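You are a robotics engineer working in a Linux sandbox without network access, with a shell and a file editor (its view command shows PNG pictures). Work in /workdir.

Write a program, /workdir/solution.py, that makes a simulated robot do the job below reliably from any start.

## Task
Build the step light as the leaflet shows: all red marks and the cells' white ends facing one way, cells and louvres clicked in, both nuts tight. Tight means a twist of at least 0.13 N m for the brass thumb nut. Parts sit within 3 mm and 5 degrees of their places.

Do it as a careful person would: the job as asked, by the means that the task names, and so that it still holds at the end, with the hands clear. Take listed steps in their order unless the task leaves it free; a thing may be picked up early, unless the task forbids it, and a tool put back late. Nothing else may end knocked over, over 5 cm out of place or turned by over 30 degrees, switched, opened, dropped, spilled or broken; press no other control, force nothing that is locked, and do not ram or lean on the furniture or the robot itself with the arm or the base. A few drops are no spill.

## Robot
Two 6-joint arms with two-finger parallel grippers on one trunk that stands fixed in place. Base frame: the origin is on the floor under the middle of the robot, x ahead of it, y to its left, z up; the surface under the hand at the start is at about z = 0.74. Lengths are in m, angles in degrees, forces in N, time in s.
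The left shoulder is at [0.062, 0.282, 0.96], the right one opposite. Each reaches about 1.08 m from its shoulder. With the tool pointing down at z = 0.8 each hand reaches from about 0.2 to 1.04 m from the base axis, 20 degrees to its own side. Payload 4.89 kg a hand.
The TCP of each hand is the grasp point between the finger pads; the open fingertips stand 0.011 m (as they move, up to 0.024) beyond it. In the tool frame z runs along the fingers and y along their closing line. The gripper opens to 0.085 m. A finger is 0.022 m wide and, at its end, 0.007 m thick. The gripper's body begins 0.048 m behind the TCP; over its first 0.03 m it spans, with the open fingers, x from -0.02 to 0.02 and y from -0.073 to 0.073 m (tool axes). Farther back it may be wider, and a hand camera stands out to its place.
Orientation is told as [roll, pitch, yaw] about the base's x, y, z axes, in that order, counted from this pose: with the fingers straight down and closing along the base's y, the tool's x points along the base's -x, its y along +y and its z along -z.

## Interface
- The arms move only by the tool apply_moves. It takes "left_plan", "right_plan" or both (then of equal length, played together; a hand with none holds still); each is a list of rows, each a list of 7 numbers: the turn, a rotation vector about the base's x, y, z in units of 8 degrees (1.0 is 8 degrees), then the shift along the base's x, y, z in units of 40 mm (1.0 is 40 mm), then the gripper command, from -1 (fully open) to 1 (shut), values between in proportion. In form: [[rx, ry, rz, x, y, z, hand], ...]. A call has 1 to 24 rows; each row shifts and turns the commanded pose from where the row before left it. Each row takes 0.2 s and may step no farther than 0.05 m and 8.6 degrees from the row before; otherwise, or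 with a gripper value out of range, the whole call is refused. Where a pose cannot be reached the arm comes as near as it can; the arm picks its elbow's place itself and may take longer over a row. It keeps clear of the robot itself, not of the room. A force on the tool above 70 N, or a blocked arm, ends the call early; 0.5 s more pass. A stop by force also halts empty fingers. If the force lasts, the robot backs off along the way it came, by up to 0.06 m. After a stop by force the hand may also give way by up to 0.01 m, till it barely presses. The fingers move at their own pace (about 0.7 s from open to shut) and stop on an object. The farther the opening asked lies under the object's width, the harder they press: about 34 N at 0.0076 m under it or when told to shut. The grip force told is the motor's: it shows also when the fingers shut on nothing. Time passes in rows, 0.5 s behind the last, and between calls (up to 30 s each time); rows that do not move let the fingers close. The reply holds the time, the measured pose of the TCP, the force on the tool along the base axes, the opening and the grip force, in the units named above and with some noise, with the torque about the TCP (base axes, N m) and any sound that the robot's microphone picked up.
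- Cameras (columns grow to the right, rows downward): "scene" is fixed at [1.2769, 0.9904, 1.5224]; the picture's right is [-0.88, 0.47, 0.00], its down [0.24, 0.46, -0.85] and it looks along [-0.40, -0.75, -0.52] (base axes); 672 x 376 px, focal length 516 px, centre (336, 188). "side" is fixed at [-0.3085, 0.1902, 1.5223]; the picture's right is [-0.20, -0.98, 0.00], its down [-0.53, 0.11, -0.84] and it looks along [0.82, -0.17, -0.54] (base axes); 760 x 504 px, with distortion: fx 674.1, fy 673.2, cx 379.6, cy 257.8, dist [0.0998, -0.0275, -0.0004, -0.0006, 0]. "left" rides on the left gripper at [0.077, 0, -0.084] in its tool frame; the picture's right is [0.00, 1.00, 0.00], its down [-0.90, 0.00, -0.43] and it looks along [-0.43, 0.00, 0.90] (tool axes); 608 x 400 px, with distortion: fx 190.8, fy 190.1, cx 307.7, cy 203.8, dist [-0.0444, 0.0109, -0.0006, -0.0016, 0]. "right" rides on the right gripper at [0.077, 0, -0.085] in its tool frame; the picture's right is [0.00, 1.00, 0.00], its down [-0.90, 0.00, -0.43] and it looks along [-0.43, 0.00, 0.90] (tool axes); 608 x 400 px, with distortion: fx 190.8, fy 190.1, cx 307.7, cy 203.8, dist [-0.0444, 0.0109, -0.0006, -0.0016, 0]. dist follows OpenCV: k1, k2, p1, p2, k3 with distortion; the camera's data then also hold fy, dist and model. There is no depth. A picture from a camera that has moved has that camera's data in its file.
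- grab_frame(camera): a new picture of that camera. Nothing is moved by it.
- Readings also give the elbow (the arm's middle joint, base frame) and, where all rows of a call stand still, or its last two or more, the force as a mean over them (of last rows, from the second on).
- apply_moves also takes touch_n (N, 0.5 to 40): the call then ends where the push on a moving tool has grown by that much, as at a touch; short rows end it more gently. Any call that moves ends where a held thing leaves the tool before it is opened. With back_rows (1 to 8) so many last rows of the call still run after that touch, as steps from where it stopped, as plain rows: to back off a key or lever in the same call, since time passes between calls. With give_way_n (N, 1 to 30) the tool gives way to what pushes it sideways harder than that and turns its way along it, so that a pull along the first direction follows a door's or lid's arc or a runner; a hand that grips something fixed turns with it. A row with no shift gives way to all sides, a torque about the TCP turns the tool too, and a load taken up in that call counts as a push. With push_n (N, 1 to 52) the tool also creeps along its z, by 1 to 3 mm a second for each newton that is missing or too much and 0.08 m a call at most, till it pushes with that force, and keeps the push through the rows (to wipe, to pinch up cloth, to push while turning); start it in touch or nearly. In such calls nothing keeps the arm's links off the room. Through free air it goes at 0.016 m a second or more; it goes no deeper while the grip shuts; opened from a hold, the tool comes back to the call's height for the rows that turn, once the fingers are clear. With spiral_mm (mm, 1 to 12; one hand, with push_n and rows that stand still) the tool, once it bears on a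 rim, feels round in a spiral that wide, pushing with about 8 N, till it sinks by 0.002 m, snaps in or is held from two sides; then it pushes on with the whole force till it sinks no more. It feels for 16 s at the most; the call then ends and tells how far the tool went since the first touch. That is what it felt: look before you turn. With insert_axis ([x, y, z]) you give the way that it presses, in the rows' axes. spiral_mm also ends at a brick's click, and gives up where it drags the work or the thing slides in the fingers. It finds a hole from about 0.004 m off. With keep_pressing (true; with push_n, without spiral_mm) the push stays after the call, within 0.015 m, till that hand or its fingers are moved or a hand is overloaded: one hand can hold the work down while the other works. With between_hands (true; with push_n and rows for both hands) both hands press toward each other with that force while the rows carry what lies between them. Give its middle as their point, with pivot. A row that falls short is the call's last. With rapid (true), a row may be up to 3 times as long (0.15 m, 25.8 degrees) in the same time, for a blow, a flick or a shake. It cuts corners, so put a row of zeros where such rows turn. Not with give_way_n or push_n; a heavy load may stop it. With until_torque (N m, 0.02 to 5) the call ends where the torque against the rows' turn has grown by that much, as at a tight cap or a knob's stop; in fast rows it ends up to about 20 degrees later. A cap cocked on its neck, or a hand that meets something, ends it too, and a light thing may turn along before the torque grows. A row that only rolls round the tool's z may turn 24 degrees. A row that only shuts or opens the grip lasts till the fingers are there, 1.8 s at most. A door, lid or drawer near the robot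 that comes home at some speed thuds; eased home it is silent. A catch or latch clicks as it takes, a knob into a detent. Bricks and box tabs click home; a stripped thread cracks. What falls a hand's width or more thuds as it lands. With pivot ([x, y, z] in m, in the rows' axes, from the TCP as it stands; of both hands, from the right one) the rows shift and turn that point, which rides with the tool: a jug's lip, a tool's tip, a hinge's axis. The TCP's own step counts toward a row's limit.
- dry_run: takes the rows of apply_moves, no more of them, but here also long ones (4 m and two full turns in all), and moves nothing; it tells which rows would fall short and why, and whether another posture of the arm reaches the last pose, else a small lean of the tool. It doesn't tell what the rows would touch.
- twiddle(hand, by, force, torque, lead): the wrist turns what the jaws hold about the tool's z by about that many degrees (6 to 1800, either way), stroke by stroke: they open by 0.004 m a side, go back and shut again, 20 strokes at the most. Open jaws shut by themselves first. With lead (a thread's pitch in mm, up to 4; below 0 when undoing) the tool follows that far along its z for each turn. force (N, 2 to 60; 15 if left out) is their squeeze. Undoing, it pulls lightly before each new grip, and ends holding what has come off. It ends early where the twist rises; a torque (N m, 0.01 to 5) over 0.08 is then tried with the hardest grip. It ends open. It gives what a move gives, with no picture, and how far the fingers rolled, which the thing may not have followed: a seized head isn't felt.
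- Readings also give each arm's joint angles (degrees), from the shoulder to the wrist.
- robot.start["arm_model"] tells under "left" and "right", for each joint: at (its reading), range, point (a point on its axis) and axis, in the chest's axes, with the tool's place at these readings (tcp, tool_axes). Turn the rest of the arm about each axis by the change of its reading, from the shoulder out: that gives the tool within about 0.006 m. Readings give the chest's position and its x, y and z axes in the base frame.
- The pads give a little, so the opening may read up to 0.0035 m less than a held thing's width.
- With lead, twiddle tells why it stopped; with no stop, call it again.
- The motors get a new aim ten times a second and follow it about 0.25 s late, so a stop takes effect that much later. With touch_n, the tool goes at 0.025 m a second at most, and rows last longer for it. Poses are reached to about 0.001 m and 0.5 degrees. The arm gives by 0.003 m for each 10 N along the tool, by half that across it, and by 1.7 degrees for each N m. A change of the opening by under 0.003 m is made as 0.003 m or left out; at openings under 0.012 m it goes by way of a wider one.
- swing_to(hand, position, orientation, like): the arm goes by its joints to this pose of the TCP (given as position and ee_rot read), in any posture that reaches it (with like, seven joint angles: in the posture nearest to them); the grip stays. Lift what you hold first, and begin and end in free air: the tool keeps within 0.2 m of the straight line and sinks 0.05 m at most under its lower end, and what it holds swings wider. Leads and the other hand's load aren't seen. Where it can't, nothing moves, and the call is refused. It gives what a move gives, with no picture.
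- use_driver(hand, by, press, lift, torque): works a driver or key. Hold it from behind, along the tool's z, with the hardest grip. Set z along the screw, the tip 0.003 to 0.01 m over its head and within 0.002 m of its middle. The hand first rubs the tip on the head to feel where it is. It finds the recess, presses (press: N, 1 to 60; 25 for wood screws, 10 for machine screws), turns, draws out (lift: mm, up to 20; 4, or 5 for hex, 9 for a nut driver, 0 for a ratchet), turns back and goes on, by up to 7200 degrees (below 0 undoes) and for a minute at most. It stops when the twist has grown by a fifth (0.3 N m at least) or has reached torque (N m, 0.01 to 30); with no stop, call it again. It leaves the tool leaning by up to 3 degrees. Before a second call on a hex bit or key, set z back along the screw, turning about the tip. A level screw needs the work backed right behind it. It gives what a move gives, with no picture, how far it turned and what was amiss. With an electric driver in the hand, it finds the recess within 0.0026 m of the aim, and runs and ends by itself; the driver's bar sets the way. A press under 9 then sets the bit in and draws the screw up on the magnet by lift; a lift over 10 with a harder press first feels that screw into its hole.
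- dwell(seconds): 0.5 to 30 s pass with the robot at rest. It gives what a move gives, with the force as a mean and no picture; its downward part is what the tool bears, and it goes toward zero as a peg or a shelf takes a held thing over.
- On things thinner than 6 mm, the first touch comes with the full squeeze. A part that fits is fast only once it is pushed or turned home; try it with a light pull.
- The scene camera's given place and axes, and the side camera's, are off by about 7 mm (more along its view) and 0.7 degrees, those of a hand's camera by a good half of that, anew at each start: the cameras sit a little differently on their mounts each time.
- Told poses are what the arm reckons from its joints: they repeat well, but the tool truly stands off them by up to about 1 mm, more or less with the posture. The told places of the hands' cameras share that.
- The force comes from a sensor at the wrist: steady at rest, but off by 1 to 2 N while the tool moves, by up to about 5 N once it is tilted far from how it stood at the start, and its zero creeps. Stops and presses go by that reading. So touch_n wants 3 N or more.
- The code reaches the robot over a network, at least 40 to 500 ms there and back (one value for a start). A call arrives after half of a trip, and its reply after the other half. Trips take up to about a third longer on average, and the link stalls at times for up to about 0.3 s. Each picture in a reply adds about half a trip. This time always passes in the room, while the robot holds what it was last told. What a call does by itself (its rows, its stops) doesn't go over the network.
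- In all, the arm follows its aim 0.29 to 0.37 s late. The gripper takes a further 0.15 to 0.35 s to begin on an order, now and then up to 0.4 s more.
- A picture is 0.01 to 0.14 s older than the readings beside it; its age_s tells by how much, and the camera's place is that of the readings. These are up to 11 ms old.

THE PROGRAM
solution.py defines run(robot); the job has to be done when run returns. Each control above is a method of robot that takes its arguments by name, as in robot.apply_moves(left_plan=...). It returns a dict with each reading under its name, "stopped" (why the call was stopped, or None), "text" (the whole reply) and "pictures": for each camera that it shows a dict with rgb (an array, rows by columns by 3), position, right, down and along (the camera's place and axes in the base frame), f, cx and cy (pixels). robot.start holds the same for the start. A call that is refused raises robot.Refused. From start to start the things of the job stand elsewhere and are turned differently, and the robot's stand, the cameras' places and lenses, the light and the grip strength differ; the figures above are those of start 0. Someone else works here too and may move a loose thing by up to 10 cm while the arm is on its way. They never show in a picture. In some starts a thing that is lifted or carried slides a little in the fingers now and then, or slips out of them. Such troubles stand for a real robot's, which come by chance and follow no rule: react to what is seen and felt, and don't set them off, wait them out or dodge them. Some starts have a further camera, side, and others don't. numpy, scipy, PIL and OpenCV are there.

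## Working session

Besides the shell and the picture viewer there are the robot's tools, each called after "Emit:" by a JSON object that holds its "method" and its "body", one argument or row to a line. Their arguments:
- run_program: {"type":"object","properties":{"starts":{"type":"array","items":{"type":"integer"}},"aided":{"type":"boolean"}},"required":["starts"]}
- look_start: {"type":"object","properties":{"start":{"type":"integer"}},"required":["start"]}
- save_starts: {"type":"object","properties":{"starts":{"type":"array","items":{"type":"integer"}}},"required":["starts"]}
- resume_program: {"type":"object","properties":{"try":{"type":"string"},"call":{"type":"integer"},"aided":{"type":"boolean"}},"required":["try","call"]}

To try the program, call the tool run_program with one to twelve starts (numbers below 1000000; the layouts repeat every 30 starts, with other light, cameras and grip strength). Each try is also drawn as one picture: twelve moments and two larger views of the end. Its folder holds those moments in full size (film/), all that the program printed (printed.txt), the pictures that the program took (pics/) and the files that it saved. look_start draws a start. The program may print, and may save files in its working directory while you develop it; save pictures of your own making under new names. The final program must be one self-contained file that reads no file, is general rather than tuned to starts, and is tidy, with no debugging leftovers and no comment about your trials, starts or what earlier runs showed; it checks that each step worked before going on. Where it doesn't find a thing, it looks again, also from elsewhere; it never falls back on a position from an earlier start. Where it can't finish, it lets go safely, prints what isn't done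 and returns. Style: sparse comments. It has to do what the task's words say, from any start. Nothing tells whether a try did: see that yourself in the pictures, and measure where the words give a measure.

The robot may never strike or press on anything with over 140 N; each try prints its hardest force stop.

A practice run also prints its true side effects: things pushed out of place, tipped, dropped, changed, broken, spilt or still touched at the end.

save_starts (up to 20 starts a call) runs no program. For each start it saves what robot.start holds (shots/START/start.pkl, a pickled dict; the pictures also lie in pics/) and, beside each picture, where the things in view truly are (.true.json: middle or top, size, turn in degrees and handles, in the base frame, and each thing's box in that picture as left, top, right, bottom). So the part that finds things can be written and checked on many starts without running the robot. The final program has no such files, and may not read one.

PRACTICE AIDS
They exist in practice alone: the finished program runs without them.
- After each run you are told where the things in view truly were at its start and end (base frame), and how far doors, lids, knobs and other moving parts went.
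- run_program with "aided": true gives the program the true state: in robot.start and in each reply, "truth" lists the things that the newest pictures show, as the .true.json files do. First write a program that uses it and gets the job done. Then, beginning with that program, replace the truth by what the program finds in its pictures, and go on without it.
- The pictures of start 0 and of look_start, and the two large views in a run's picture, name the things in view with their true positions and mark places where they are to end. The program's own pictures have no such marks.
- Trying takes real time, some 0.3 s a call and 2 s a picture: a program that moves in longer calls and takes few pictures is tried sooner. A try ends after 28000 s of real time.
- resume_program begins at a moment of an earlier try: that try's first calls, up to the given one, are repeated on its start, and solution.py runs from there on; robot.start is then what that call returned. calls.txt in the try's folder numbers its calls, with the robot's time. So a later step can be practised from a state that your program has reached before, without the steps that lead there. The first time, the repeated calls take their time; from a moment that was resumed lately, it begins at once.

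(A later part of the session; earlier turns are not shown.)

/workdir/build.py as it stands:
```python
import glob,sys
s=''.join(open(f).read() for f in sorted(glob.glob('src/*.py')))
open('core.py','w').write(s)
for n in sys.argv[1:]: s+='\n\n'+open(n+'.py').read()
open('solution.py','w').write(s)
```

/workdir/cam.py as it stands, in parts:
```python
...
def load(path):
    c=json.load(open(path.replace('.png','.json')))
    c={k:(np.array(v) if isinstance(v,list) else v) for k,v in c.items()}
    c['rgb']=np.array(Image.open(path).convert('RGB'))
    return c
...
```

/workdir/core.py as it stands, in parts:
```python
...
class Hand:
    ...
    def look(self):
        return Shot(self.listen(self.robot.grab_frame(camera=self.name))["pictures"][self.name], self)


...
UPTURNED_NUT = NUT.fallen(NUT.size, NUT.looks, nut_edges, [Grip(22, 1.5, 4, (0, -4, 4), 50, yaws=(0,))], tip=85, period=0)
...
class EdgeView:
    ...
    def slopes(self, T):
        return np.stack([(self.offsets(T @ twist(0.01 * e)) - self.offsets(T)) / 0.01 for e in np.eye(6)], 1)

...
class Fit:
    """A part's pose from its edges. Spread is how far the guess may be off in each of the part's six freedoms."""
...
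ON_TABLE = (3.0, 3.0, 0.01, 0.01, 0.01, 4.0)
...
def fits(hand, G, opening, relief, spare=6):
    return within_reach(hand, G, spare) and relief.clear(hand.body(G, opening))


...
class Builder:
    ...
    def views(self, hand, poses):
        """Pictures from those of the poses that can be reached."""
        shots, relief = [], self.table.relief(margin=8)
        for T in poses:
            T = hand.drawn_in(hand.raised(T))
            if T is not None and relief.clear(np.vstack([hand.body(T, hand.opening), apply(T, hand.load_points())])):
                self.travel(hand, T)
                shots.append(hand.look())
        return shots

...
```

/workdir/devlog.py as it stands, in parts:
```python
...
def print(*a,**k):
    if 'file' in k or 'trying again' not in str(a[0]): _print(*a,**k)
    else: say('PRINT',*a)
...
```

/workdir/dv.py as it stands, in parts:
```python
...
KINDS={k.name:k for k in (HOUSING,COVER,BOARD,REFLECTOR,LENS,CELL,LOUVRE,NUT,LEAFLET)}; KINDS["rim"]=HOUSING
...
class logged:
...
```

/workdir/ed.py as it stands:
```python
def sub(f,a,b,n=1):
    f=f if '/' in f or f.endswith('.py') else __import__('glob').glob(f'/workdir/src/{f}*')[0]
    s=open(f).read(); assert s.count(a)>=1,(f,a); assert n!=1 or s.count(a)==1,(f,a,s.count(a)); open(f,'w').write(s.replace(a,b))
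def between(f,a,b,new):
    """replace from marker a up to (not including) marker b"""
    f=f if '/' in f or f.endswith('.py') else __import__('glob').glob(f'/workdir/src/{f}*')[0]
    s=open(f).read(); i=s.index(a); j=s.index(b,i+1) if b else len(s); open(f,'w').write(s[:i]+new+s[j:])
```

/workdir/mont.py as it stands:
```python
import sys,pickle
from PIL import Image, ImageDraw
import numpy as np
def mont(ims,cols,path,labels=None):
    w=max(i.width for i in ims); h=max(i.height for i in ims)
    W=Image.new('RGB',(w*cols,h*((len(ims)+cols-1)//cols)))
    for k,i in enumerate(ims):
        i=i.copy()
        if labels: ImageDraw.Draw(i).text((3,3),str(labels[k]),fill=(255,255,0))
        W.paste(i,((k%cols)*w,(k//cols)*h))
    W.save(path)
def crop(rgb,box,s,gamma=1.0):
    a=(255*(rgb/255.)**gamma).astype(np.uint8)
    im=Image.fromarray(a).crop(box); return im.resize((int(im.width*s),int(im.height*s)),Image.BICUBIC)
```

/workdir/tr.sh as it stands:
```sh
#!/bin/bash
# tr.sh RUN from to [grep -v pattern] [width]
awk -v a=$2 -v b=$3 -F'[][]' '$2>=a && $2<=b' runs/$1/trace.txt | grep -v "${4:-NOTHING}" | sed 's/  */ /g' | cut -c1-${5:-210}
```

```bash
cd /workdir && cat tmp/v1.py; cat src/50_see.py
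```

```text
import sys; sys.path.insert(0,'/workdir')
from dv import *
run=sys.argv[1]; ids=[int(a) for a in sys.argv[2:]]
S=logged(run)
mont([crop(S[i].raw,(0,0,608,400),1.3,0.8) for i in ids],2,'tmp/a.png',ids)


def share(material, points, shots, poses):
    """How many of the spots show the material, from 0 to 1, for each of the poses."""
    x, y, z = np.moveaxis(np.float32(poses[..., :3, :]) @ np.float32(np.c_[points, np.ones(len(points))].T), -2, 0)
    found = seen = 0.0
    for shot in shots:
        index = shot.plan_index(x, y, z)
        found = found + shot.materials()[material.lstrip("-")].ravel()[index].sum(-1, np.float32) / 255
        seen = seen + shot.materials()["seen"].ravel()[index].sum(-1, np.float32) / 255
    if material[0] == "-":
        found = seen - found
    doubt = 0.35 * np.maximum(len(points) - seen, 0)
    return (found + 0.3 * doubt) / (seen + doubt)


def placings(x, y, z, yaws):
    """Level poses for each place (rows) and yaw (columns)."""
    poses = np.tile(np.float32(twist(np.outer(yaws, [0, 0, 0, 0, 0, 1]))), (len(x), 1, 1, 1))
    poses[..., 0, 3], poses[..., 1, 3], poses[..., 2, 3] = x[:, None], y[:, None], z
    return poses


def likeness(kind, shots, poses, clutter=0.0):
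    """How well the pictures fit the part in each pose. With clutter, what lies round it counts for less."""
    score = 1.0
    for k, (material, points) in enumerate(kind.looks):
        floor = clutter if k and (material == "wood" or material[0] == "-") else 0.0
        score = score * (floor + (1 - floor) * share(material, points, shots, poses)) ** (0.5 if material == "red" else 1)
    return score ** (3 / len(kind.looks))


def search(kind, shots, centre, radius, z, most=1, least=0.3, clutter=0.0):
    """The likeliest level poses of the kind within the radius, as (likeness, pose), the best first."""
    step = max(2.0, min(kind.size[:2].min() / 6, 12))
    x, y = [g.ravel() + c for g, c in zip(np.meshgrid(*[np.arange(-radius, radius + 1, step)] * 2), centre)]
    keep = np.hypot(x - centre[0], y - centre[1]) <= radius
    for material, points, enough in kind.hints:
        keep[keep] = share(material, points, shots, placings(x[keep], y[keep], z, [0]))[:, 0] > enough
    x, y = x[keep], y[keep]
    turn = min(12.0, np.degrees(2.5 * step / kind.size[:2].max()))
    yaws = np.arange(0, max(kind.period, 1), turn)
    if not len(x):
        return []
    scores = np.vstack([likeness(kind, shots, placings(x[k:k + 400], y[k:k + 400], z, yaws), clutter) for k in range(0, len(x), 400)])
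    best, found = scores.max(1), []
    for _ in range(most + 2):
        i = best.argmax()
        if best[i] < 0.5 * least:
            break
        fx, fy = [g.ravel() + c for g, c in zip(np.meshgrid(*[np.linspace(-step, step, 7)] * 2), (x[i], y[i]))]
        fine_yaws = yaws[scores[i].argmax()] + (np.linspace(-turn, turn, 9) if kind.period else np.zeros(1))
        fine = likeness(kind, shots, placings(fx, fy, z, fine_yaws), clutter)
        weight = np.maximum(fine - 0.93 * fine.max(), 1e-12)
        weight /= weight.sum()
        if fine.max() >= least:
            found.append((fine.max(), pose(weight.sum(1) @ fx, weight.sum(1) @ fy, z, weight.sum(0) @ fine_yaws)))
        best[np.hypot(x - x[i], y - y[i]) < max(kind.size[:2].min(), kind.size[:2].max() / 2)] = 0
    return sorted(found, key=lambda f: -f[0])[:most]


def settle(kind, shots, T):
    """The likeliest pose near a guess, at any height and slant, as (likeness, pose)."""
    middle, random = pose(z=kind.size[2] / 2), np.random.default_rng(0)
    mean, spread = np.zeros(6), np.diag(np.square([6, 6, 6, 0.01 if kind.rolls else 12, 12, 8]))
    for _ in range(14):
        tries = random.multivariate_normal(mean, spread, 600)
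        poses = T @ middle @ twist(tries) @ inv(middle)
        scores = likeness(kind, shots, poses, 0.5) * poses[:, 2, 2] * (poses[:, 2, 3] > TABLE - 2)
        best = tries[scores.argsort()[-70:]]
        mean, spread = best.mean(0), 0.4 * spread + 0.6 * np.cov(best.T)
    return np.sort(scores)[-70], T @ middle @ twist(mean) @ inv(middle)


def search_askew(kind, shots, centre, radius):
    """Where pictures from different sides show the kind, however it has fallen, as (likeness, pose), the best first."""
    rough = [f for z in range(0, 55, 6) for f in search(kind, shots, centre, radius, TABLE + z, 5, 0.15, 0.5)]
    found = []
    for _, T in sorted(rough, key=lambda f: -f[0]):
        if len(found) < 8 and all(apart(T, U) > 16 for _, U in found):
            found.append(settle(kind, shots, T))
    return sorted(found, key=lambda f: -f[0])


def side_shown(plate, shots, T):
    """The plate or its back, whichever the pictures show."""
    material, plain = plate.looks[0]
    return plate.back if share(material, plate.features, shots, T) > 0.6 * share(material, plain, shots, T) else plate


class EdgeView:
    """A part's edges as one picture should show them, and the picture's gradients across them."""

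    def __init__(self, kind, T, shot, solids, span):
        self.shot = shot
        rows = kind.edges(apply(inv(T), shot.camera[:3, 3]))
        masked = [(U, grown(other.boxes, 1.5)) for U, other in shot.masked if other is not kind]
        rows = rows[shot.sees(apply(T, rows[:, :3]), [(T, kind.boxes[1:]), *solids, *masked])]
        self.points, self.count = rows[:, :3], len(rows)
        if not self.count:
            return
        self.pixels = shot.project(apply(T, self.points))
        along = shot.project(apply(T, self.points + 0.1 * rows[:, 3:6])) - self.pixels
        along /= np.linalg.norm(along, axis=1, keepdims=True) + 1e-9
        outward = shot.project(apply(T, self.points + 0.01 * rows[:, 6:9])) - self.pixels
        self.normal = along[:, ::-1] * [1, -1]
        self.normal *= np.where((self.normal * outward).sum(1) < 0, -1, 1)[:, None]
        steps = np.arange(-span - 0.75, span + 0.76, 0.25)
        across = self.pixels[:, None] + steps[:, None] * self.normal[:, None]
        colours = sum(sample(shot.rgb, across + k * along[:, None], cv2.INTER_CUBIC) for k in (-1, 0, 1)) / 3
        profile = np.einsum("nsc,nc->ns", colours, rows[:, 9:12])
        self.rise = cv2.GaussianBlur(profile[:, 6:] - profile[:, :-6], (0, 1), 1.2)
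        self.steps = steps[3:-3]

    def offsets(self, T, camera=None):
        """How far each sample would lie from where it was laid, along its normal."""
        return ((self.shot.project(apply(T, self.points), camera) - self.pixels) * self.normal).sum(1)

    def slopes(self, T):
        return np.stack([(self.offsets(T @ twist(0.01 * e)) - self.offsets(T)) / 0.01 for e in np.eye(6)], 1)

    def camera_slopes(self, T):
        return np.stack([(self.offsets(T, self.shot.camera @ twist(0.01 * e)) - self.offsets(T)) / 0.01 for e in np.eye(6)], 1)

    def match(self, width):
        """The offset of the edge found for each sample, and its weight."""
        rise, i = self.rise, np.arange(self.count)
        peak = (rise[:, 1:-1] >= rise[:, :-2]) & (rise[:, 1:-1] > rise[:, 2:])
        k = 1 + (peak * np.maximum(rise, 0)[:, 1:-1] * np.exp(-0.5 * (self.steps[1:-1] / width) ** 2)).argmax(1)
        a, b, c = rise[i, k - 1], rise[i, k], rise[i, k + 1]
        offset = self.steps[k] + 0.25 * np.clip(0.5 * (a - c) / np.minimum(a - 2 * b + c, -1e-6), -1, 1)
        return offset, ramp(b, 3, 14) * peak[i, k - 1]


class Fit:
    """A part's pose from its edges. Spread is how far the guess may be off in each of the part's six freedoms."""

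    def __init__(self, kind, guess, shots, spread, solids=(), sweep=None):
        self.pose, self.support, self.count, self.error = guess, 0.0, 0, np.array(spread, float)
        lay = lambda span: [v for v in (EdgeView(kind, self.pose, s, solids, span) for s in shots) if v.count]
        if sweep is not None:
            self.sweep(lay(16), sweep)
        stiffness, fringe = np.diag(1 / np.r_[spread, 0.15] ** 2), 0.0
        for width in (2.5, 1.8, 1.2, 1.0, 0.8, 0.8):
            self.views = lay(np.ceil(2 * width))
            if not self.views:
                return
            slopes = np.vstack([np.c_[v.slopes(self.pose), np.ones(v.count)] for v in self.views])
            offset, strength = np.hstack([v.match(width) for v in self.views])
            state = np.r_[untwist(inv(guess) @ self.pose), 0.0]
            change = np.r_[np.zeros(6), fringe]
            for _ in range(4):
                miss = offset - slopes @ change
                weight = strength / (1 + (miss / (0.45 * width)) ** 2) / 0.5 ** 2
                normal = slopes.T @ (slopes * weight[:, None]) + stiffness
                change = np.linalg.solve(normal, slopes.T @ (weight * offset) - stiffness @ state)
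            self.pose, fringe = self.pose @ twist(change[:6]), change[6]
        self.count = len(miss)
        self.support = float(np.mean((abs(miss) < 0.8) * np.sqrt(strength)))
        self.error = np.sqrt(np.diag(np.linalg.inv(normal)))[:6]

    def sweep(self, views, ranges):
        """Tries a grid of poses round the guess and keeps the one whose edges rise most."""
        if not views:
            return
        slopes = np.vstack([v.slopes(self.pose) for v in views])
        rise = np.vstack([np.sqrt(ramp(v.rise, 3, 40)) for v in views])
        counts = np.clip(np.ceil(np.array(ranges) * np.percentile(abs(slopes), 90, axis=0)), 0, 10).astype(int)
        grid = np.array(list(itertools.product(*[np.linspace(-r, r, 2 * n + 1) if n else [0] for r, n in zip(ranges, counts)])))
        index = lambda slope: np.rint((grid @ slope - views[0].steps[0]) * 4).astype(int)
        total = sum(profile.take(index(slope), mode="clip") for profile, slope in zip(rise, slopes))
        self.pose = self.pose @ twist(grid[total.argmax()])


ON_TABLE = (3.0, 3.0, 0.01, 0.01, 0.01, 4.0)
CALIBRATION_VIEWS = [pose(20, 0, 100), pose(60, 0, 170), pose(30, 60, 95), pose(10, -50, 95, pitch=-20),
                     pose(0, 70, 100, yaw=90), pose(0, -70, 100, yaw=-90)]


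def fit_askew(kind, guess, shots, solids):
    """Fits a part in all its freedoms, and lays it level where that fits as well."""
    spread = (3.0, 3.0, 3.0, 0.01 if kind.rolls else 5.0, 5.0, 4.0)
    fit = Fit(kind, guess, shots, spread, solids, sweep=(2, 2, 3, 0, 0, 2))
    heights = apply(fit.pose, corners(kind.boxes[0])[::2])[:, 2]
    middle = max(TABLE, heights.mean())
    z = min((TABLE, TABLE + kind.lies_at), key=lambda z: abs(middle - z))
    level = Fit(kind, levelled(fit.pose, z), shots, ON_TABLE, solids)
    flat = np.ptp(heights) < 2.0 or middle < TABLE + 0.8
    propped = not Relief(solids, 0).clear(apply(level.pose, lattice(kind.boxes[0], 8) + [0, 0, 0.7]))
    as_good = level.support > fit.support - (0.06 if propped else 0.18)
    if (flat and abs(middle - z) < 1.2) or (abs(heights - z).max() < 7 and as_good):
        return level
    return Fit(kind, levelled(fit.pose, middle), shots, ON_TABLE, solids) if flat else fit


def adjust(hand, kind, guess, shots, solids):
    """Shifts the hand's camera and a part together until the pictures agree; returns the part's pose."""
    T, fringe = guess, 0.0
    stiffness = np.diag(1 / np.array([30, 30, 0.01, 0.01, 0.01, 30, 4, 4, 5, 0.6, 0.6, 0.6, 0.15]) ** 2)
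    loose = (4.0, 4.0, 4.0, 0.6, 0.6, 4.0)
    seen = [Fit(kind, near, [shot], loose, solids, sweep=(5, 5, 7, 0, 0, 2))
            for shot in shots for _, near in search(kind, [shot], T[:2, 3], 25, TABLE, least=0.1) or [(0, T)]]
    targets = [(view, view.offsets(fit.pose)) for fit in seen if fit.support > 0.5 for view in fit.views]
    for width in (None, None, 1.2, 1.0, 0.8, 0.8) if len(targets) > 3 else ():
        if width:
            views = [v for v in (EdgeView(kind, T, shot, solids, 3) for shot in shots) if v.count]
            offset, strength = np.hstack([v.match(width) for v in views])
        else:
            views = [view for view, _ in targets]
            offset = np.hstack([found - view.offsets(T) for view, found in targets])
            strength = np.ones(len(offset))
        slopes = np.vstack([np.c_[v.slopes(T), v.camera_slopes(T), np.ones(v.count)] for v in views])
        state = np.r_[untwist(inv(guess) @ T), untwist(hand.lens_fix), 0.0]
        change = np.r_[np.zeros(12), fringe]
        for _ in range(6):
            miss = offset - slopes @ change
            weight = strength / (1 + (miss / (0.45 * (width or 3))) ** 2) / 0.5 ** 2
            normal = slopes.T @ (slopes * weight[:, None]) + stiffness
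            change = np.linalg.solve(normal, slopes.T @ (weight * offset) - stiffness @ state)
        T, hand.lens_fix, fringe = T @ twist(change[:6]), hand.lens_fix @ twist(change[6:12]), change[12]
    return T


def calibrate(hand, thing, T, shots, solids):
    """Finds how the hand's camera truly sits, and where a part lies, if each of the pictures bears that out."""
    for _ in range(4):
        T = adjust(hand, thing.kind, T, shots, solids)
        views = [v for v in (EdgeView(thing.kind, T, shot, solids, 3) for shot in shots) if v.count > 30]
        supports = [np.mean((abs(offset) < 1.2) * np.sqrt(strength)) for offset, strength in (v.match(1.0) for v in views)]
        if len(views) > 3 and min(supports) > 0.65:
            hand.calibrated, thing.pose = True, T
            return
    hand.lens_fix = np.eye(4)
```

```bash
cd /workdir && sed -i 's/^from dv import \*$/from dv import *\nKINDS["nut*9"]=UPTURNED_NUT/' tmp/v1.py && ./tr.sh 033_start24 53 66 'zzz' 220; grep "frame" runs/033_start24/trace.txt | sed -n 20,50p | tr -s ' ' | tr '\n' ';'; python3 tmp/v1.py 033_start24 22 39 40 44 45 62
```

```text
[53] frame right # 21
[53] fit 15 cover [20] [585.58 55.78 813.45 38.09 0.08 -0.12] d [-0.71 -0.05 0.55 0. 0.03 -0.47] sup 0.51 n 118 err [0.16 0.13 0.05]
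[53] fit 16 cover [21] [479.62 182.88 812.74 38.11 -0.17 -0.06] d [-4.33 -0.11 0.43 0.03 -0.07 -0.45] sup 0.29 n 101 err [0.49 0.14 0.08]
[53] fit 17 housing [20, 21] [533.77 121.06 740. 38.49 -0. 0. ] d [ 0.12 -0.09 0. -0. 0. 0.03] sup 0.99 n 138 err [0.09 0.06 0.06]
[53] doubt 0.15
[53] LOWER right [533.66 121.04 791.55 38.95 0.14 -0.18] cover@0 {'searching': False}
[54] apply r 6 t=105.3 [533.7 121.2 845.1] [-0.2, -0.1, 38.5] F [-0.11, 0.03, -2.17] M [0.06, -0.14, 0.0] w 58.1 34.0 
[55] apply r 7 t=107.4 [533.7 120.8 845.2] [0.0, -0.2, 39.5] F [0.02, 0.15, -2.03] M [0.08, -0.11, 0.01] w 58.1 34.0 
[56] apply r 7 t=109.6 [533.5 121. 845.5] [0.0, -0.2, 39.0] F [0.01, -0.38, -2.09] M [0.1, -0.05, 0.0] w 58.1 34.0 
[56] trimmed [ -0.04 -0.07 -53.95 -0. -0.03 -0.05]
[57] apply r 9 {'touch_n': 8} t=112.1 [533.7 121.1 808.5] [0.0, -0.2, 39.0] F [-0.3, 0.1, -1.7] M [0.07, -0.12, 0.01] w 58.1 34.2 
[58] apply r 13 {'touch_n': 8} t=115.5 [533.9 121.3 792.3] [-0.1, -0.2, 39.0] F [0.1, 0.1, -0.6] M [0.15, -0.26, 0.02] w 58.1 33.6 stopped in row 13 (right hand): 
[59] apply r 2 t=116.7 [533.8 121.3 792.3] [-0.1, -0.3, 39.0] F [-0.32, -0.27, 0.01] M [-0.06, -0.05, 0.02] w 58.1 34.0 
[59] lower -> True [ 0.28 0.12 0.75 -0.1 -0.07 0.05]
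[60] apply r 2 t=118.2 [533.8 121.2 792.3] [-0.1, -0.3, 39.0] F [-0.35, -0.45, -0.1] M [0.06, -0.08, 0.01] w 67.5 0.1 
[61] apply r 5 t=120.0 [533.2 121. 828.4] [-0.1, -0.3, 39.0] F [-0.07, 0.04, -0.49] M [-0.04, -0.01, -0.01] w 67.5 0.0 
[62] apply r 3 t=121.3 [533.3 120.9 828.3] [0.4, -0.1, 38.5] F [-0.2, 0.06, -0.72] M [0.02, -0.06, -0.01] w 67.5 0.1 
[63] frame right # 22
[63] fit 18 cover [22] [534.48 121.71 759.25 38.53 -0. -0. ] d [ 0.96 0.07 1.25 0. -0. 0.05] sup 0.68 n 172 err [1.02 0.05 0.04]
[63] seated True
[63] fit 19 cover [22] [535.98 122.86 758. 38.53 -0. 0. ] d [ 2.85 0.03 0. -0. 0. 0.04] sup 0.67 n 172 err [0.45 0.05 0.04]
[63] doubt 0.46
[63] play [0.6 0.03 0.04]
[63] RELAY nut*9[876.77 -99.73 740. 0. 0. 0. ] 
[63] PICK nut*9[876.77 -99.73 740. 0. 0. 0. ] right cost 0.1 hold [ 0. 0. 25.45 0. 0. 0. ] 
[64] apply r 16 t=146.1 [876.6 -99.6 841.4] [-0.5, 0.1, 15.0] F [-0.37, -0.33, -0.48] M [-0.02, -0.09, 0.0] w 37.6 0.0 
[65] frame right # 23
[65] fit 20 nut*9 [23] [ 876.48 -100.01 740. 15. 0. -0. ] d [-0.08 0.47 0. -0. -0. -0. ] sup 0.88 n 74 err [0.13 0.11 4. ]
[66] apply r 3 t=147.7 [876.8 -99.6 834.5] [0.2, 0.1, 15.0] F [-0.38, 0.27, -0.11] M [-0.03, -0.07, 0.0] w 37.6 0.1 
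[46] frame right # 19;[51] frame right # 20;[53] frame right # 21;[63] frame right # 22;[65] frame right # 23;[68] frame right # 24;[78] frame right # 25;[81] frame right # 26;[91] frame right # 27;[93] frame right # 28;[95] frame right # 29;[97] frame right # 30;[100] frame right # 31;[110] frame right # 32;[112] frame right # 33;[114] frame right # 34;[116] frame right # 35;[119] frame right # 36;[129] frame right # 37;[132] frame right # 38;[136] frame right # 39;[138] frame right # 40;[147] frame right # 41;[149] frame right # 42;[172] frame right # 43;[174] frame right # 44;[177] frame right # 45;[183] frame left # 46;[185] frame left # 47;[187] frame left # 48;[189] frame left # 49;
```

View /workdir/tmp/a.png

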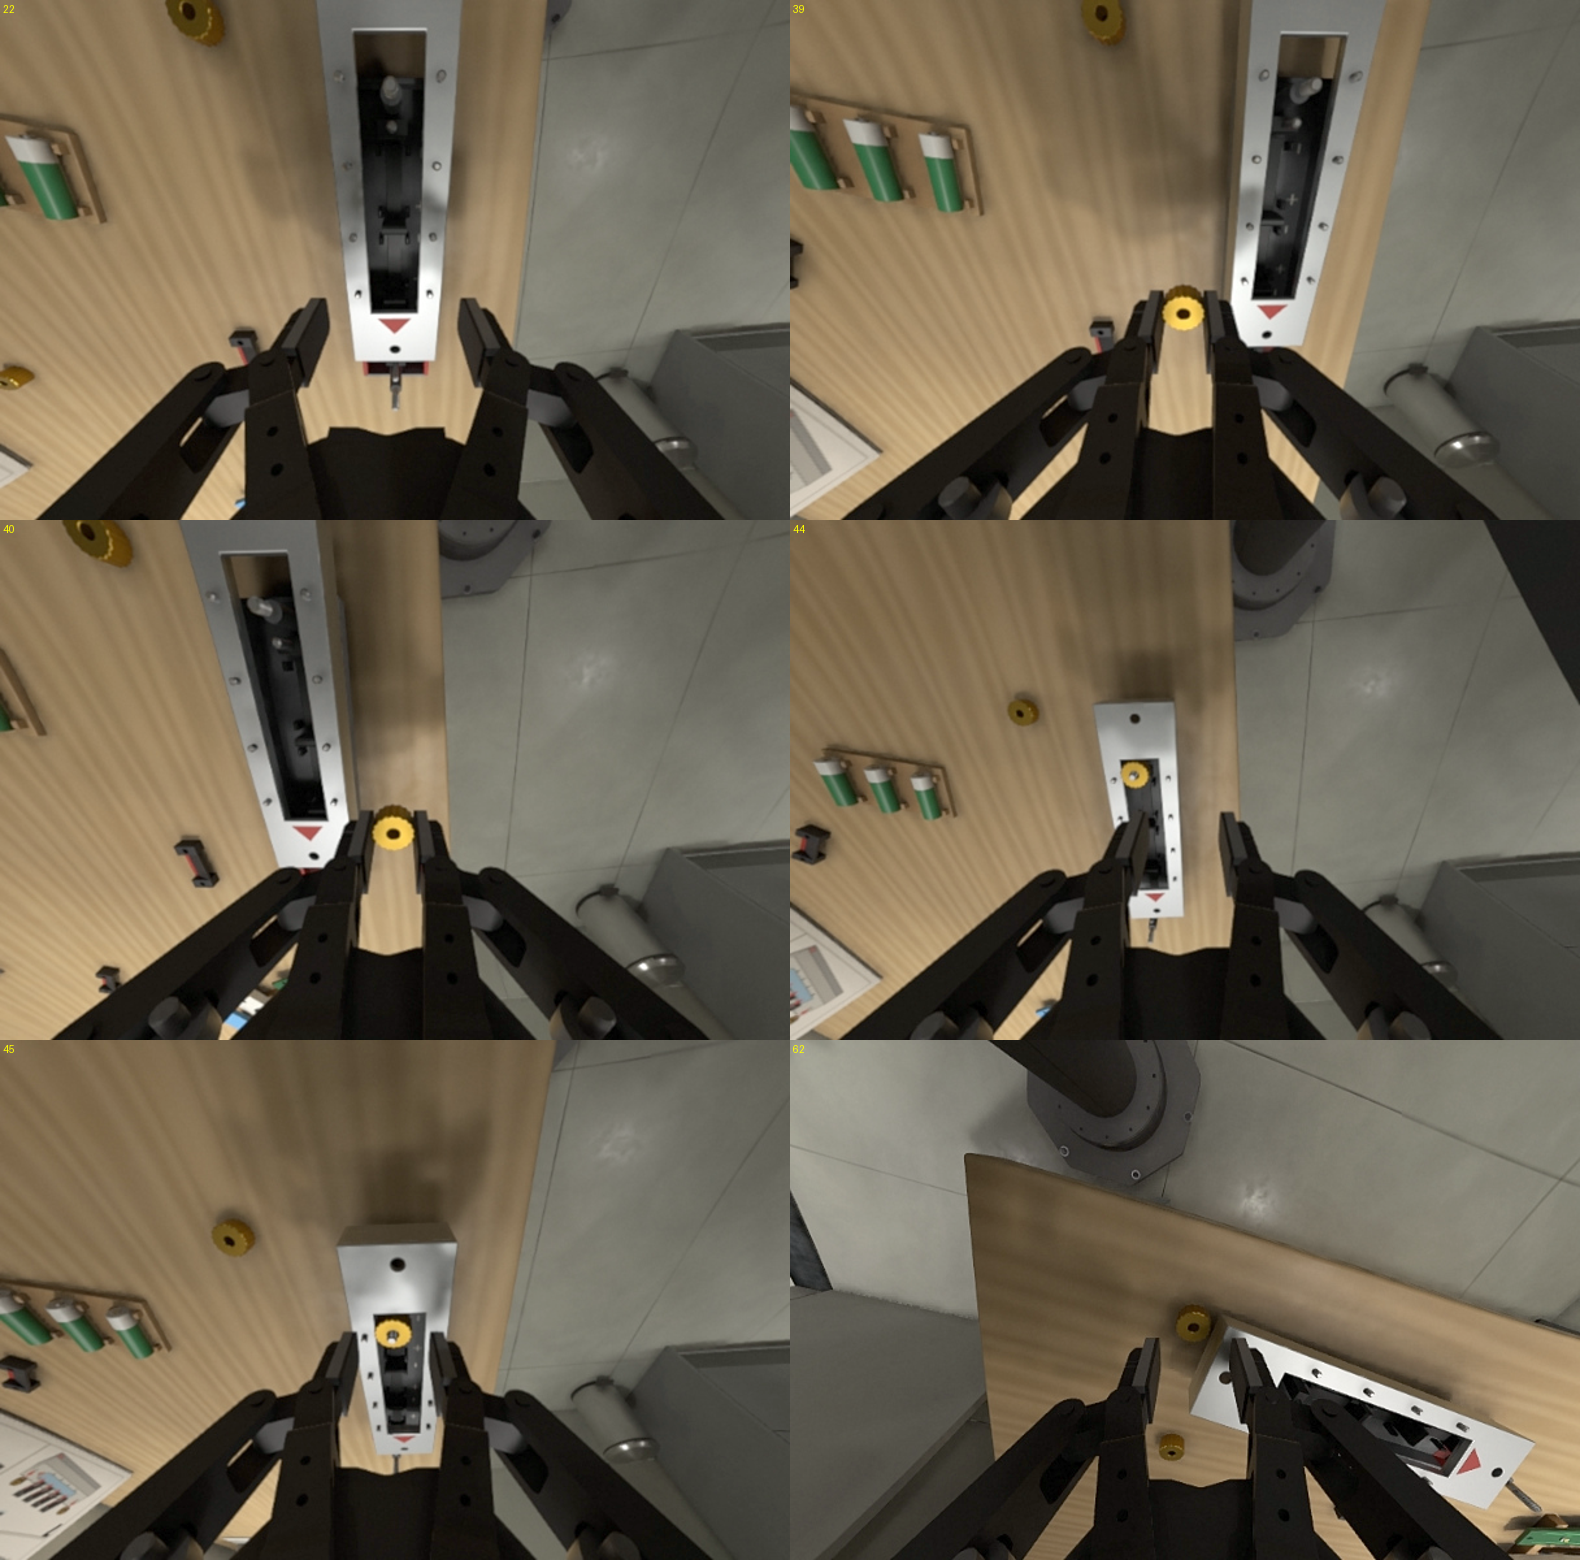

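```bash
cd /workdir && ./tr.sh 033_start24 41 53 'discover\|DISCOVER' 220; python3 tmp/v1.py 033_start24 18 19 20 21
```

```text
[41] frame right # 17
[41] tuned True [ 4.08 1.58 -4.62 0.12 -0.24 0.17] housing[533.62 121.06 740. 38.46 -0. -0. ] cover[ 830.03 -0.07 740. -144.12 0. 0. ]
[41] FILL cover@0 
[41] PICK cover[ 828.58 -0.31 740. -143.63 0. 0. ] right cost 4.1 hold [ 0. 0. 33.32 0. 0. 0. ] 
[42] apply r 16 t=84.1 [828.5 -1.2 849.2] [0.0, -0.3, -143.7] F [-0.23, 0.05, -0.21] M [-0.02, -0.05, 0.01] w 74.4 0.0 
[43] frame right # 18
[43] fit 12 cover [18] [ 828.58 -0.98 740. -144.21 0. -0. ] d [ 0.73 -0.1 0. 0. 0. -0.02] sup 0.88 n 223 err [0.08 0.05 0.04]
[44] apply r 3 t=85.7 [829. -0.5 826.8] [-0.2, 0.2, -144.2] F [0.19, 0.05, -0.17] M [0.01, -0.01, 0.01] w 74.4 0.0 
[45] apply r 7 {'touch_n': 6} t=87.8 [828. -1. 797.2] [0.3, -0.1, -144.2] F [-0.3, -0.1, -0.2] M [0.03, -0.05, 0.0] w 73.9 0.1 
[46] frame right # 19
[46] fit 13 cover [19] [ 826.67 1.67 740. -143.92 0. -0. ] d [ 0. -3.27 0. -0. 0. 0.29] sup 0.70 n 158 err [3. 0.05 0.04]
[46] fit 14 cover [18, 19] [ 827.45 0.67 740. -142.95 0. -0. ] d [-0.04 1.27 0. 0. -0. 0.98] sup 0.30 n 381 err [0.08 0.06 0.05]
[47] apply r 9 {'touch_n': 6} t=90.6 [828.1 1.1 773.9] [0.3, -0.1, -143.2] F [-0.4, -0.2, 0.0] M [0.04, -0.08, 0.01] w 73.9 0.1 
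[48] apply r 2 t=92.3 [828.2 1. 774.1] [-0.2, -0.2, -143.2] F [-0.49, -0.52, 0.35] M [-0.04, 0.24, 0.07] w 58.1 33.9 
[49] apply r 24 t=98.1 [638.6 43.9 846.8] [0.0, 0.1, -1.5] F [0.0, 0.0, -2.3] M [0.01, -0.12, -0.01] w 58.1 34.1 
[50] apply r 8 t=100.4 [585.4 55.7 847. ] [0.0, -0.3, 38.6] F [0.24, -0.42, -1.97] M [0.12, -0.07, 0.01] w 58.1 34.2 
[51] frame right # 20
[52] apply r 8 t=103.0 [482.3 185.3 846.4] [-0.1, -0.1, 38.5] F [-0.45, -0.11, -2.55] M [0.13, -0.14, 0.0] w 58.1 34.0 
[53] frame right # 21
[53] fit 15 cover [20] [585.58 55.78 813.45 38.09 0.08 -0.12] d [-0.71 -0.05 0.55 0. 0.03 -0.47] sup 0.51 n 118 err [0.16 0.13 0.05]
[53] fit 16 cover [21] [479.62 182.88 812.74 38.11 -0.17 -0.06] d [-4.33 -0.11 0.43 0.03 -0.07 -0.45] sup 0.29 n 101 err [0.49 0.14 0.08]
[53] fit 17 housing [20, 21] [533.77 121.06 740. 38.49 -0. 0. ] d [ 0.12 -0.09 0. -0. 0. 0.03] sup 0.99 n 138 err [0.09 0.06 0.06]
[53] doubt 0.15
[53] LOWER right [533.66 121.04 791.55 38.95 0.14 -0.18] cover@0 {'searching': False}
```

View /workdir/tmp/a.png

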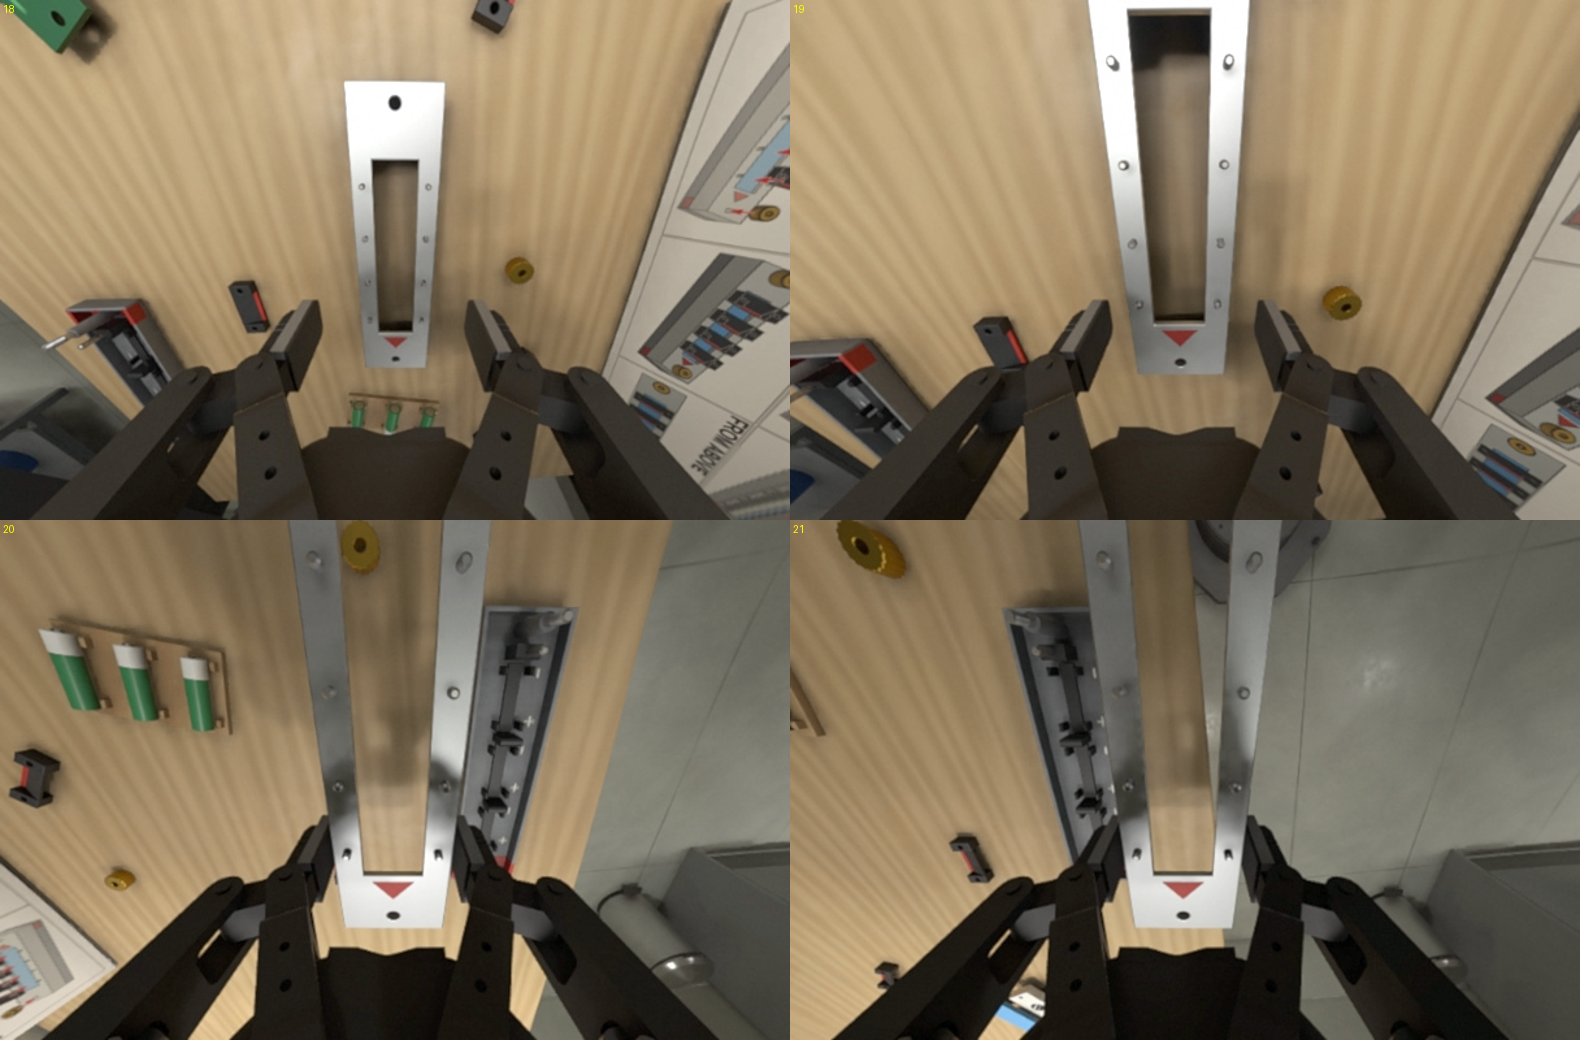

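```bash
cd /workdir && cat > tmp/e32.py <<'E'
from ed import *
sub('50','''        self.pose, self.support, self.count, self.error = guess, 0.0, 0, np.array(spread, float)
''','''        self.pose, self.count, self.error = guess, 0, np.array(spread, float)
        self.support = self.end_support = 0.0
''')
sub('50','''        self.support = float(np.mean((abs(miss) < 0.8) * np.sqrt(strength)))
''','''        matched, lengthwise = (abs(miss) < 0.8) * np.sqrt(strength), abs(slopes[:, 0]) > 0.7 * abs(slopes[:, 1])
        self.support = float(np.mean(matched))
        self.end_support = float(np.mean(matched[lengthwise])) if lengthwise.any() else 1.0
        self.ends = lengthwise.sum()
''')
E
PYTHONPATH=. python3 tmp/e32.py && python3 build.py devlog xf && cat > tmp/ends.py <<'E'
import sys; sys.path.insert(0,'.')
import dv,pickle,glob,collections
from core import *
dv.KINDS['nut*9']=UPTURNED_NUT
rows=[]
for d in sys.argv[1:]:
    S=dv.logged(d.split('/')[1]); F=pickle.load(open(d+'/fits.pkl','rb'))
    for i,f in enumerate(F):
        k=dv.KINDS[f['kind']]; sp,sw=tuple(f['spread']),f['sweep']
        ctx={(ON_TABLE,(2,2,0,0,0,2)):'pick',((3,0.5,1,0.3,1.5,0.4),(3,0,0,0,0,0)):'load',((3,3,3,0.01,3,4),(4,4,0,0,0,2)):'seated',(ON_TABLE,(4,4,0,0,0,2)):'register'}.get((sp,sw and tuple(sw)))
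        if i and sp==ON_TABLE and sw is None and F[i-1]['sweep']==(2,2,0,0,0,2): ctx='joint'
        if not ctx or (not k.long and ctx not in('pick','joint')): continue
        sh=[S[j] for j in f['shots']]
        for s in sh:
            if s.load: s.masked=[(s.tool@s.load.in_hand,s.load.kind)]
        fit=Fit(k,f['guess'],sh,sp,f['solids'],sw)
        rows.append((d,i,ctx,f['kind'],f['support'],fit.support,fit.end_support,getattr(fit,'ends',0),fit.error[0],f['shots']))
pickle.dump(rows,open('tmp/ends_%s.pkl'%sys.argv[1].split('/')[1],'wb'))
E
(timeout 560 python3 tmp/ends.py runs/025_start* runs/033_start* & timeout 560 python3 tmp/ends.py runs/026_start* runs/027_start*; wait); ls tmp/ends_*
```

```text
tmp/ends_025_start106.pkl
tmp/ends_026_start116.pkl
```

```bash
cd /workdir && cat > tmp/ends2.py <<'E'
import pickle,glob,collections,numpy as np
R=[r for f in glob.glob('tmp/ends_*.pkl') for r in pickle.load(open(f,'rb'))]
G=collections.defaultdict(list)
for r in R: G[r[2],r[3]].append(r)
for k,v in sorted(G.items()):
    v=[r for r in v if r[4]>0.25]; 
    if not v: continue
    e=np.array([r[6] for r in v]); s=np.array([r[4] for r in v])
    low=sorted(v,key=lambda r:r[6] if k[0]!='joint' else r[4])[:4]
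    print(k,len(v),'sup min/med %.2f %.2f'%(s.min(),np.median(s)),'end med %.2f n %d'%(np.median(e),np.median([r[7] for r in v])),' '.join('%s#%s:%.2f/%.2f(%d)'%(r[0][5:].replace('_start','/'),r[9][-1],r[4],r[6],r[7]) for r in low))
E
python3 tmp/ends2.py
```

```text
('joint', 'board') 30 sup min/med 0.86 0.95 end med 0.92 n 36 026/122#34:0.86/0.52(54) 026/121#33:0.89/0.92(36) 027/134#34:0.92/0.64(36) 026/124#34:0.94/0.75(36)
('joint', 'cell') 92 sup min/med 0.69 0.79 end med 0.66 n 69 026/120#24:0.69/0.66(69) 027/132#19:0.71/0.58(69) 026/119#28:0.72/0.62(69) 026/124#24:0.72/0.66(70)
('joint', 'cover') 39 sup min/med 0.30 0.86 end med 0.69 n 119 033/24#19:0.30/0.48(103) 025/106#50:0.80/0.63(103) 025/109#55:0.81/0.68(178) 027/129#50:0.81/0.58(103)
('joint', 'housing') 1 sup min/med 0.92 0.92 end med 0.93 n 45 027/126#19:0.92/0.93(45)
('joint', 'lens') 31 sup min/med 0.86 1.00 end med 1.00 n 47 027/131#44:0.86/0.56(50) 026/120#44:0.88/0.75(52) 027/134#48:0.92/0.48(48) 025/113#44:0.93/0.62(45)
('joint', 'louvre') 147 sup min/med 0.88 0.99 end med 1.00 n 80 026/119#74:0.88/0.88(80) 027/127#78:0.89/0.88(200) 026/120#85:0.90/0.99(200) 026/119#67:0.91/0.80(80)
('joint', 'nut') 93 sup min/med 0.58 0.95 end med 0.91 n 69 033/24#50:0.58/0.71(66) 033/16#38:0.63/0.53(129) 033/16#40:0.74/0.67(70) 033/16#54:0.76/0.76(112)
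('joint', 'nut*1') 13 sup min/med 0.41 0.98 end med 0.98 n 109 026/117#110:0.41/0.38(84) 026/117#105:0.54/0.59(75) 026/117#102:0.58/0.65(54) 033/24#57:0.80/0.77(103)
('joint', 'nut*9') 20 sup min/med 0.66 0.94 end med 0.90 n 69 033/16#49:0.66/0.74(70) 033/24#45:0.69/0.65(82) 033/17#43:0.79/0.78(68) 033/12#26:0.81/0.73(70)
('joint', 'reflector') 31 sup min/med 0.91 0.99 end med 1.00 n 36 027/134#41:0.91/0.50(48) 026/120#39:0.91/0.47(36) 026/119#38:0.96/0.96(48) 026/124#39:0.96/0.78(36)
('load', 'board') 60 sup min/med 0.86 1.00 end med 1.00 n 12 025/108#35:1.00/0.92(12) 025/113#36:0.99/0.92(12) 025/114#36:0.86/0.94(12) 026/122#35:1.00/0.95(28)
('load', 'cover') 76 sup min/med 0.29 0.75 end med 0.90 n 34 033/24#21:0.29/0.00(15) 033/24#20:0.51/0.01(34) 033/16#19:0.66/0.66(15) 027/130#54:0.70/0.70(31)
('load', 'lens') 60 sup min/med 0.95 1.00 end med 1.00 n 12 026/125#47:0.95/0.79(28) 027/127#48:0.97/0.82(28) 026/125#48:0.97/0.86(28) 027/133#47:0.98/0.86(28)
('load', 'reflector') 60 sup min/med 0.59 0.97 end med 1.00 n 12 026/122#41:0.77/0.50(24) 025/114#41:0.59/0.87(12) 026/116#40:0.79/0.88(24) 025/112#40:0.95/0.91(24)
('pick', 'board') 30 sup min/med 0.91 0.98 end med 1.00 n 12 026/122#34:0.91/0.54(28) 025/108#34:0.92/0.54(24) 026/119#33:0.95/0.67(24) 025/111#33:0.98/0.89(12)
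('pick', 'cell') 92 sup min/med 0.66 0.77 end med 0.65 n 33 026/119#28:0.69/0.51(33) 027/132#29:0.70/0.51(33) 026/119#23:0.75/0.52(34) 026/122#24:0.72/0.53(32)
('pick', 'cover') 39 sup min/med 0.70 0.85 end med 0.65 n 50 033/24#19:0.70/0.00(34) 026/118#54:0.81/0.41(34) 027/126#58:0.84/0.51(42) 027/127#51:0.81/0.55(50)
('pick', 'housing') 1 sup min/med 0.96 0.96 end med 0.93 n 15 027/126#19:0.96/0.93(15)
('pick', 'lens') 31 sup min/med 0.91 0.99 end med 1.00 n 24 027/134#48:0.91/0.50(24) 027/126#53:0.93/0.67(24) 027/131#44:0.99/0.75(24) 026/125#46:0.98/0.79(28)
('pick', 'louvre') 147 sup min/med 0.90 1.00 end med 1.00 n 40 026/119#74:0.90/0.90(40) 027/132#74:0.97/0.91(40) 027/127#78:0.90/0.92(62) 025/114#75:0.96/0.93(76)
('pick', 'nut') 105 sup min/med 0.42 0.96 end med 0.91 n 34 033/24#52:0.42/0.36(34) 027/129#84:0.84/0.61(34) 026/117#115:0.80/0.61(35) 033/24#50:0.77/0.63(20)
('pick', 'nut*1') 13 sup min/med 0.44 0.97 end med 0.95 n 35 026/117#110:0.44/0.43(44) 026/117#102:0.49/0.56(18) 026/117#105:0.61/0.67(36) 033/24#57:0.87/0.88(26)
('pick', 'nut*9') 20 sup min/med 0.86 0.97 end med 0.91 n 34 033/24#45:0.86/0.71(27) 033/3#38:0.86/0.74(35) 033/24#24:0.97/0.79(34) 033/17#43:1.00/0.79(34)
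('pick', 'reflector') 31 sup min/med 0.91 0.98 end med 1.00 n 12 027/134#41:0.91/0.50(24) 025/112#38:0.92/0.50(24) 026/122#39:0.95/0.62(24) 026/119#38:0.91/0.96(24)
('register', 'cover') 281 sup min/med 0.66 0.83 end med 0.62 n 63 033/24#22:0.67/0.09(41) 033/24#42:0.72/0.11(62) 033/24#40:0.73/0.11(62) 027/131#61:0.78/0.30(64)
('register', 'housing') 246 sup min/med 0.85 0.99 end med 0.93 n 19 026/117#41:0.91/0.42(20) 025/115#31:0.93/0.47(19) 027/131#36:0.90/0.48(23) 027/130#36:0.92/0.50(16)
('register', 'lens') 62 sup min/med 0.56 0.90 end med 0.99 n 24 026/117#53:0.64/0.47(28) 026/117#55:0.63/0.50(28) 026/119#52:0.83/0.50(28) 027/130#55:0.62/0.50(28)
('register', 'reflector') 60 sup min/med 0.76 1.00 end med 1.00 n 15 026/119#47:0.96/0.50(14) 025/109#48:0.96/0.50(14) 026/120#57:0.96/0.53(15) 026/123#48:0.97/0.53(15)
('seated', 'board') 30 sup min/med 0.76 0.92 end med 0.93 n 16 025/114#37:0.76/0.68(16) 026/118#36:0.92/0.75(16) 027/131#37:0.96/0.77(16) 025/107#37:0.92/0.83(16)
('seated', 'cover') 36 sup min/med 0.68 0.89 end med 0.70 n 47 033/24#22:0.68/0.09(41) 033/10#22:0.90/0.60(45) 027/131#52:0.86/0.61(41) 027/130#56:0.89/0.63(47)
('seated', 'lens') 30 sup min/med 0.95 1.00 end med 1.00 n 20 027/128#47:1.00/0.96(24) 026/116#49:1.00/1.00(20) 026/117#49:1.00/1.00(21) 026/118#50:0.97/1.00(20)
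('seated', 'reflector') 30 sup min/med 1.00 1.00 end med 1.00 n 16 026/116#42:1.00/1.00(16) 026/117#42:1.00/1.00(16) 026/118#43:1.00/1.00(16) 026/119#41:1.00/1.00(16)
```

```bash
cd /workdir && cat > tmp/e33.py <<'E'
from ed import *
sub('50','''        self.pose, self.count, self.error = guess, 0, np.array(spread, float)
        self.support = self.end_support = 0.0
''','''        self.pose, self.support, self.count, self.error = guess, 0.0, 0, np.array(spread, float)
''')
between('50','        matched, lengthwise =','        self.error = np.sqrt','''        matched = (abs(miss) < 0.8) * np.sqrt(strength)
        # The long edges alone would also match a part that has been shifted along its length.
        ends = matched[abs(slopes[:, 0]) > 0.7 * abs(slopes[:, 1])]
        self.support = float(min(matched.mean(), 2.5 * ends.mean() if len(ends) > 8 else 1))
''')
sub('80','''        shots.append(hand.look())
        fit = Fit(kind, thing.pose, shots[-1:]''','''        if blocked_early:
            thing.misses.append(thing.pose @ way.hold)
        shots.append(hand.look())
        fit = Fit(kind, thing.pose, shots[-1:]''')
E
PYTHONPATH=. python3 tmp/e33.py && python3 build.py devlog xnut && grep -l "grip shut on no" runs/*/trace.txt
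```

```text
runs/033_start24/trace.txt
```

Emit:
{"method": "run_program", "body": {
  "starts": [24]
}}

```text
start 24: the program ran to its end; ended at 1117 s after 272 calls; force stops 0; side effects: none; picture: runs/034_start24/film.png
truly, at the start (base frame, m): step light housing middle [0.534, 0.121, 0.769], turned 39.0 degrees; green lamp board middle [0.863, 0.32, 0.751], turned -110.0 degrees; white reflector middle [0.93, 0.295, 0.755], turned -110.0 degrees; blue lens middle [0.998, 0.27, 0.753], turned -110.0 degrees; step light cover middle [0.828, -0.001, 0.757], turned -144.0 degrees; green cell middle [0.624, -0.091, 0.753], turned -152.0 degrees; green cell middle [0.644, -0.128, 0.753], turned -152.0 degrees; green cell middle [0.664, -0.166, 0.753], turned -152.0 degrees; brass thumb nut middle [0.876, -0.1, 0.746], turned 122.0 degrees; brass thumb nut middle [0.487, -0.048, 0.746], turned 102.0 degrees; black louvre middle [0.678, -0.273, 0.745], turned -175.0 degrees; black louvre middle [1.005, 0.047, 0.745], turned -76.0 degrees; black louvre middle [0.789, -0.186, 0.745], turned -91.0 degrees; black louvre middle [0.698, 0.076, 0.745], turned -51.0 degrees; cell rest middle [0.644, -0.128, 0.746], turned -152.0 degrees; parts rest middle [0.93, 0.295, 0.745], turned -110.0 degrees
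truly, at the end (base frame, m): step light housing middle [0.533, 0.121, 0.769], turned 39.0 degrees; green lamp board middle [0.863, 0.32, 0.751], turned -110.0 degrees; white reflector middle [0.93, 0.295, 0.755], turned -110.0 degrees; blue lens middle [0.998, 0.27, 0.753], turned -110.0 degrees; step light cover middle [0.533, 0.121, 0.775], turned 38.0 degrees; green cell middle [0.624, -0.091, 0.753], turned -152.0 degrees; green cell middle [0.644, -0.128, 0.753], turned -152.0 degrees; green cell middle [0.664, -0.166, 0.753], turned -152.0 degrees; brass thumb nut middle [0.454, 0.058, 0.794], turned -149.0 degrees; brass thumb nut middle [0.612, 0.184, 0.794], turned 156.0 degrees; black louvre middle [0.678, -0.273, 0.745], turned -175.0 degrees; black louvre middle [1.005, 0.047, 0.745], turned -76.0 degrees; black louvre middle [0.789, -0.186, 0.745], turned -91.0 degrees; black louvre middle [0.698, 0.076, 0.745], turned -51.0 degrees
turned nut over
The step light is built.
```

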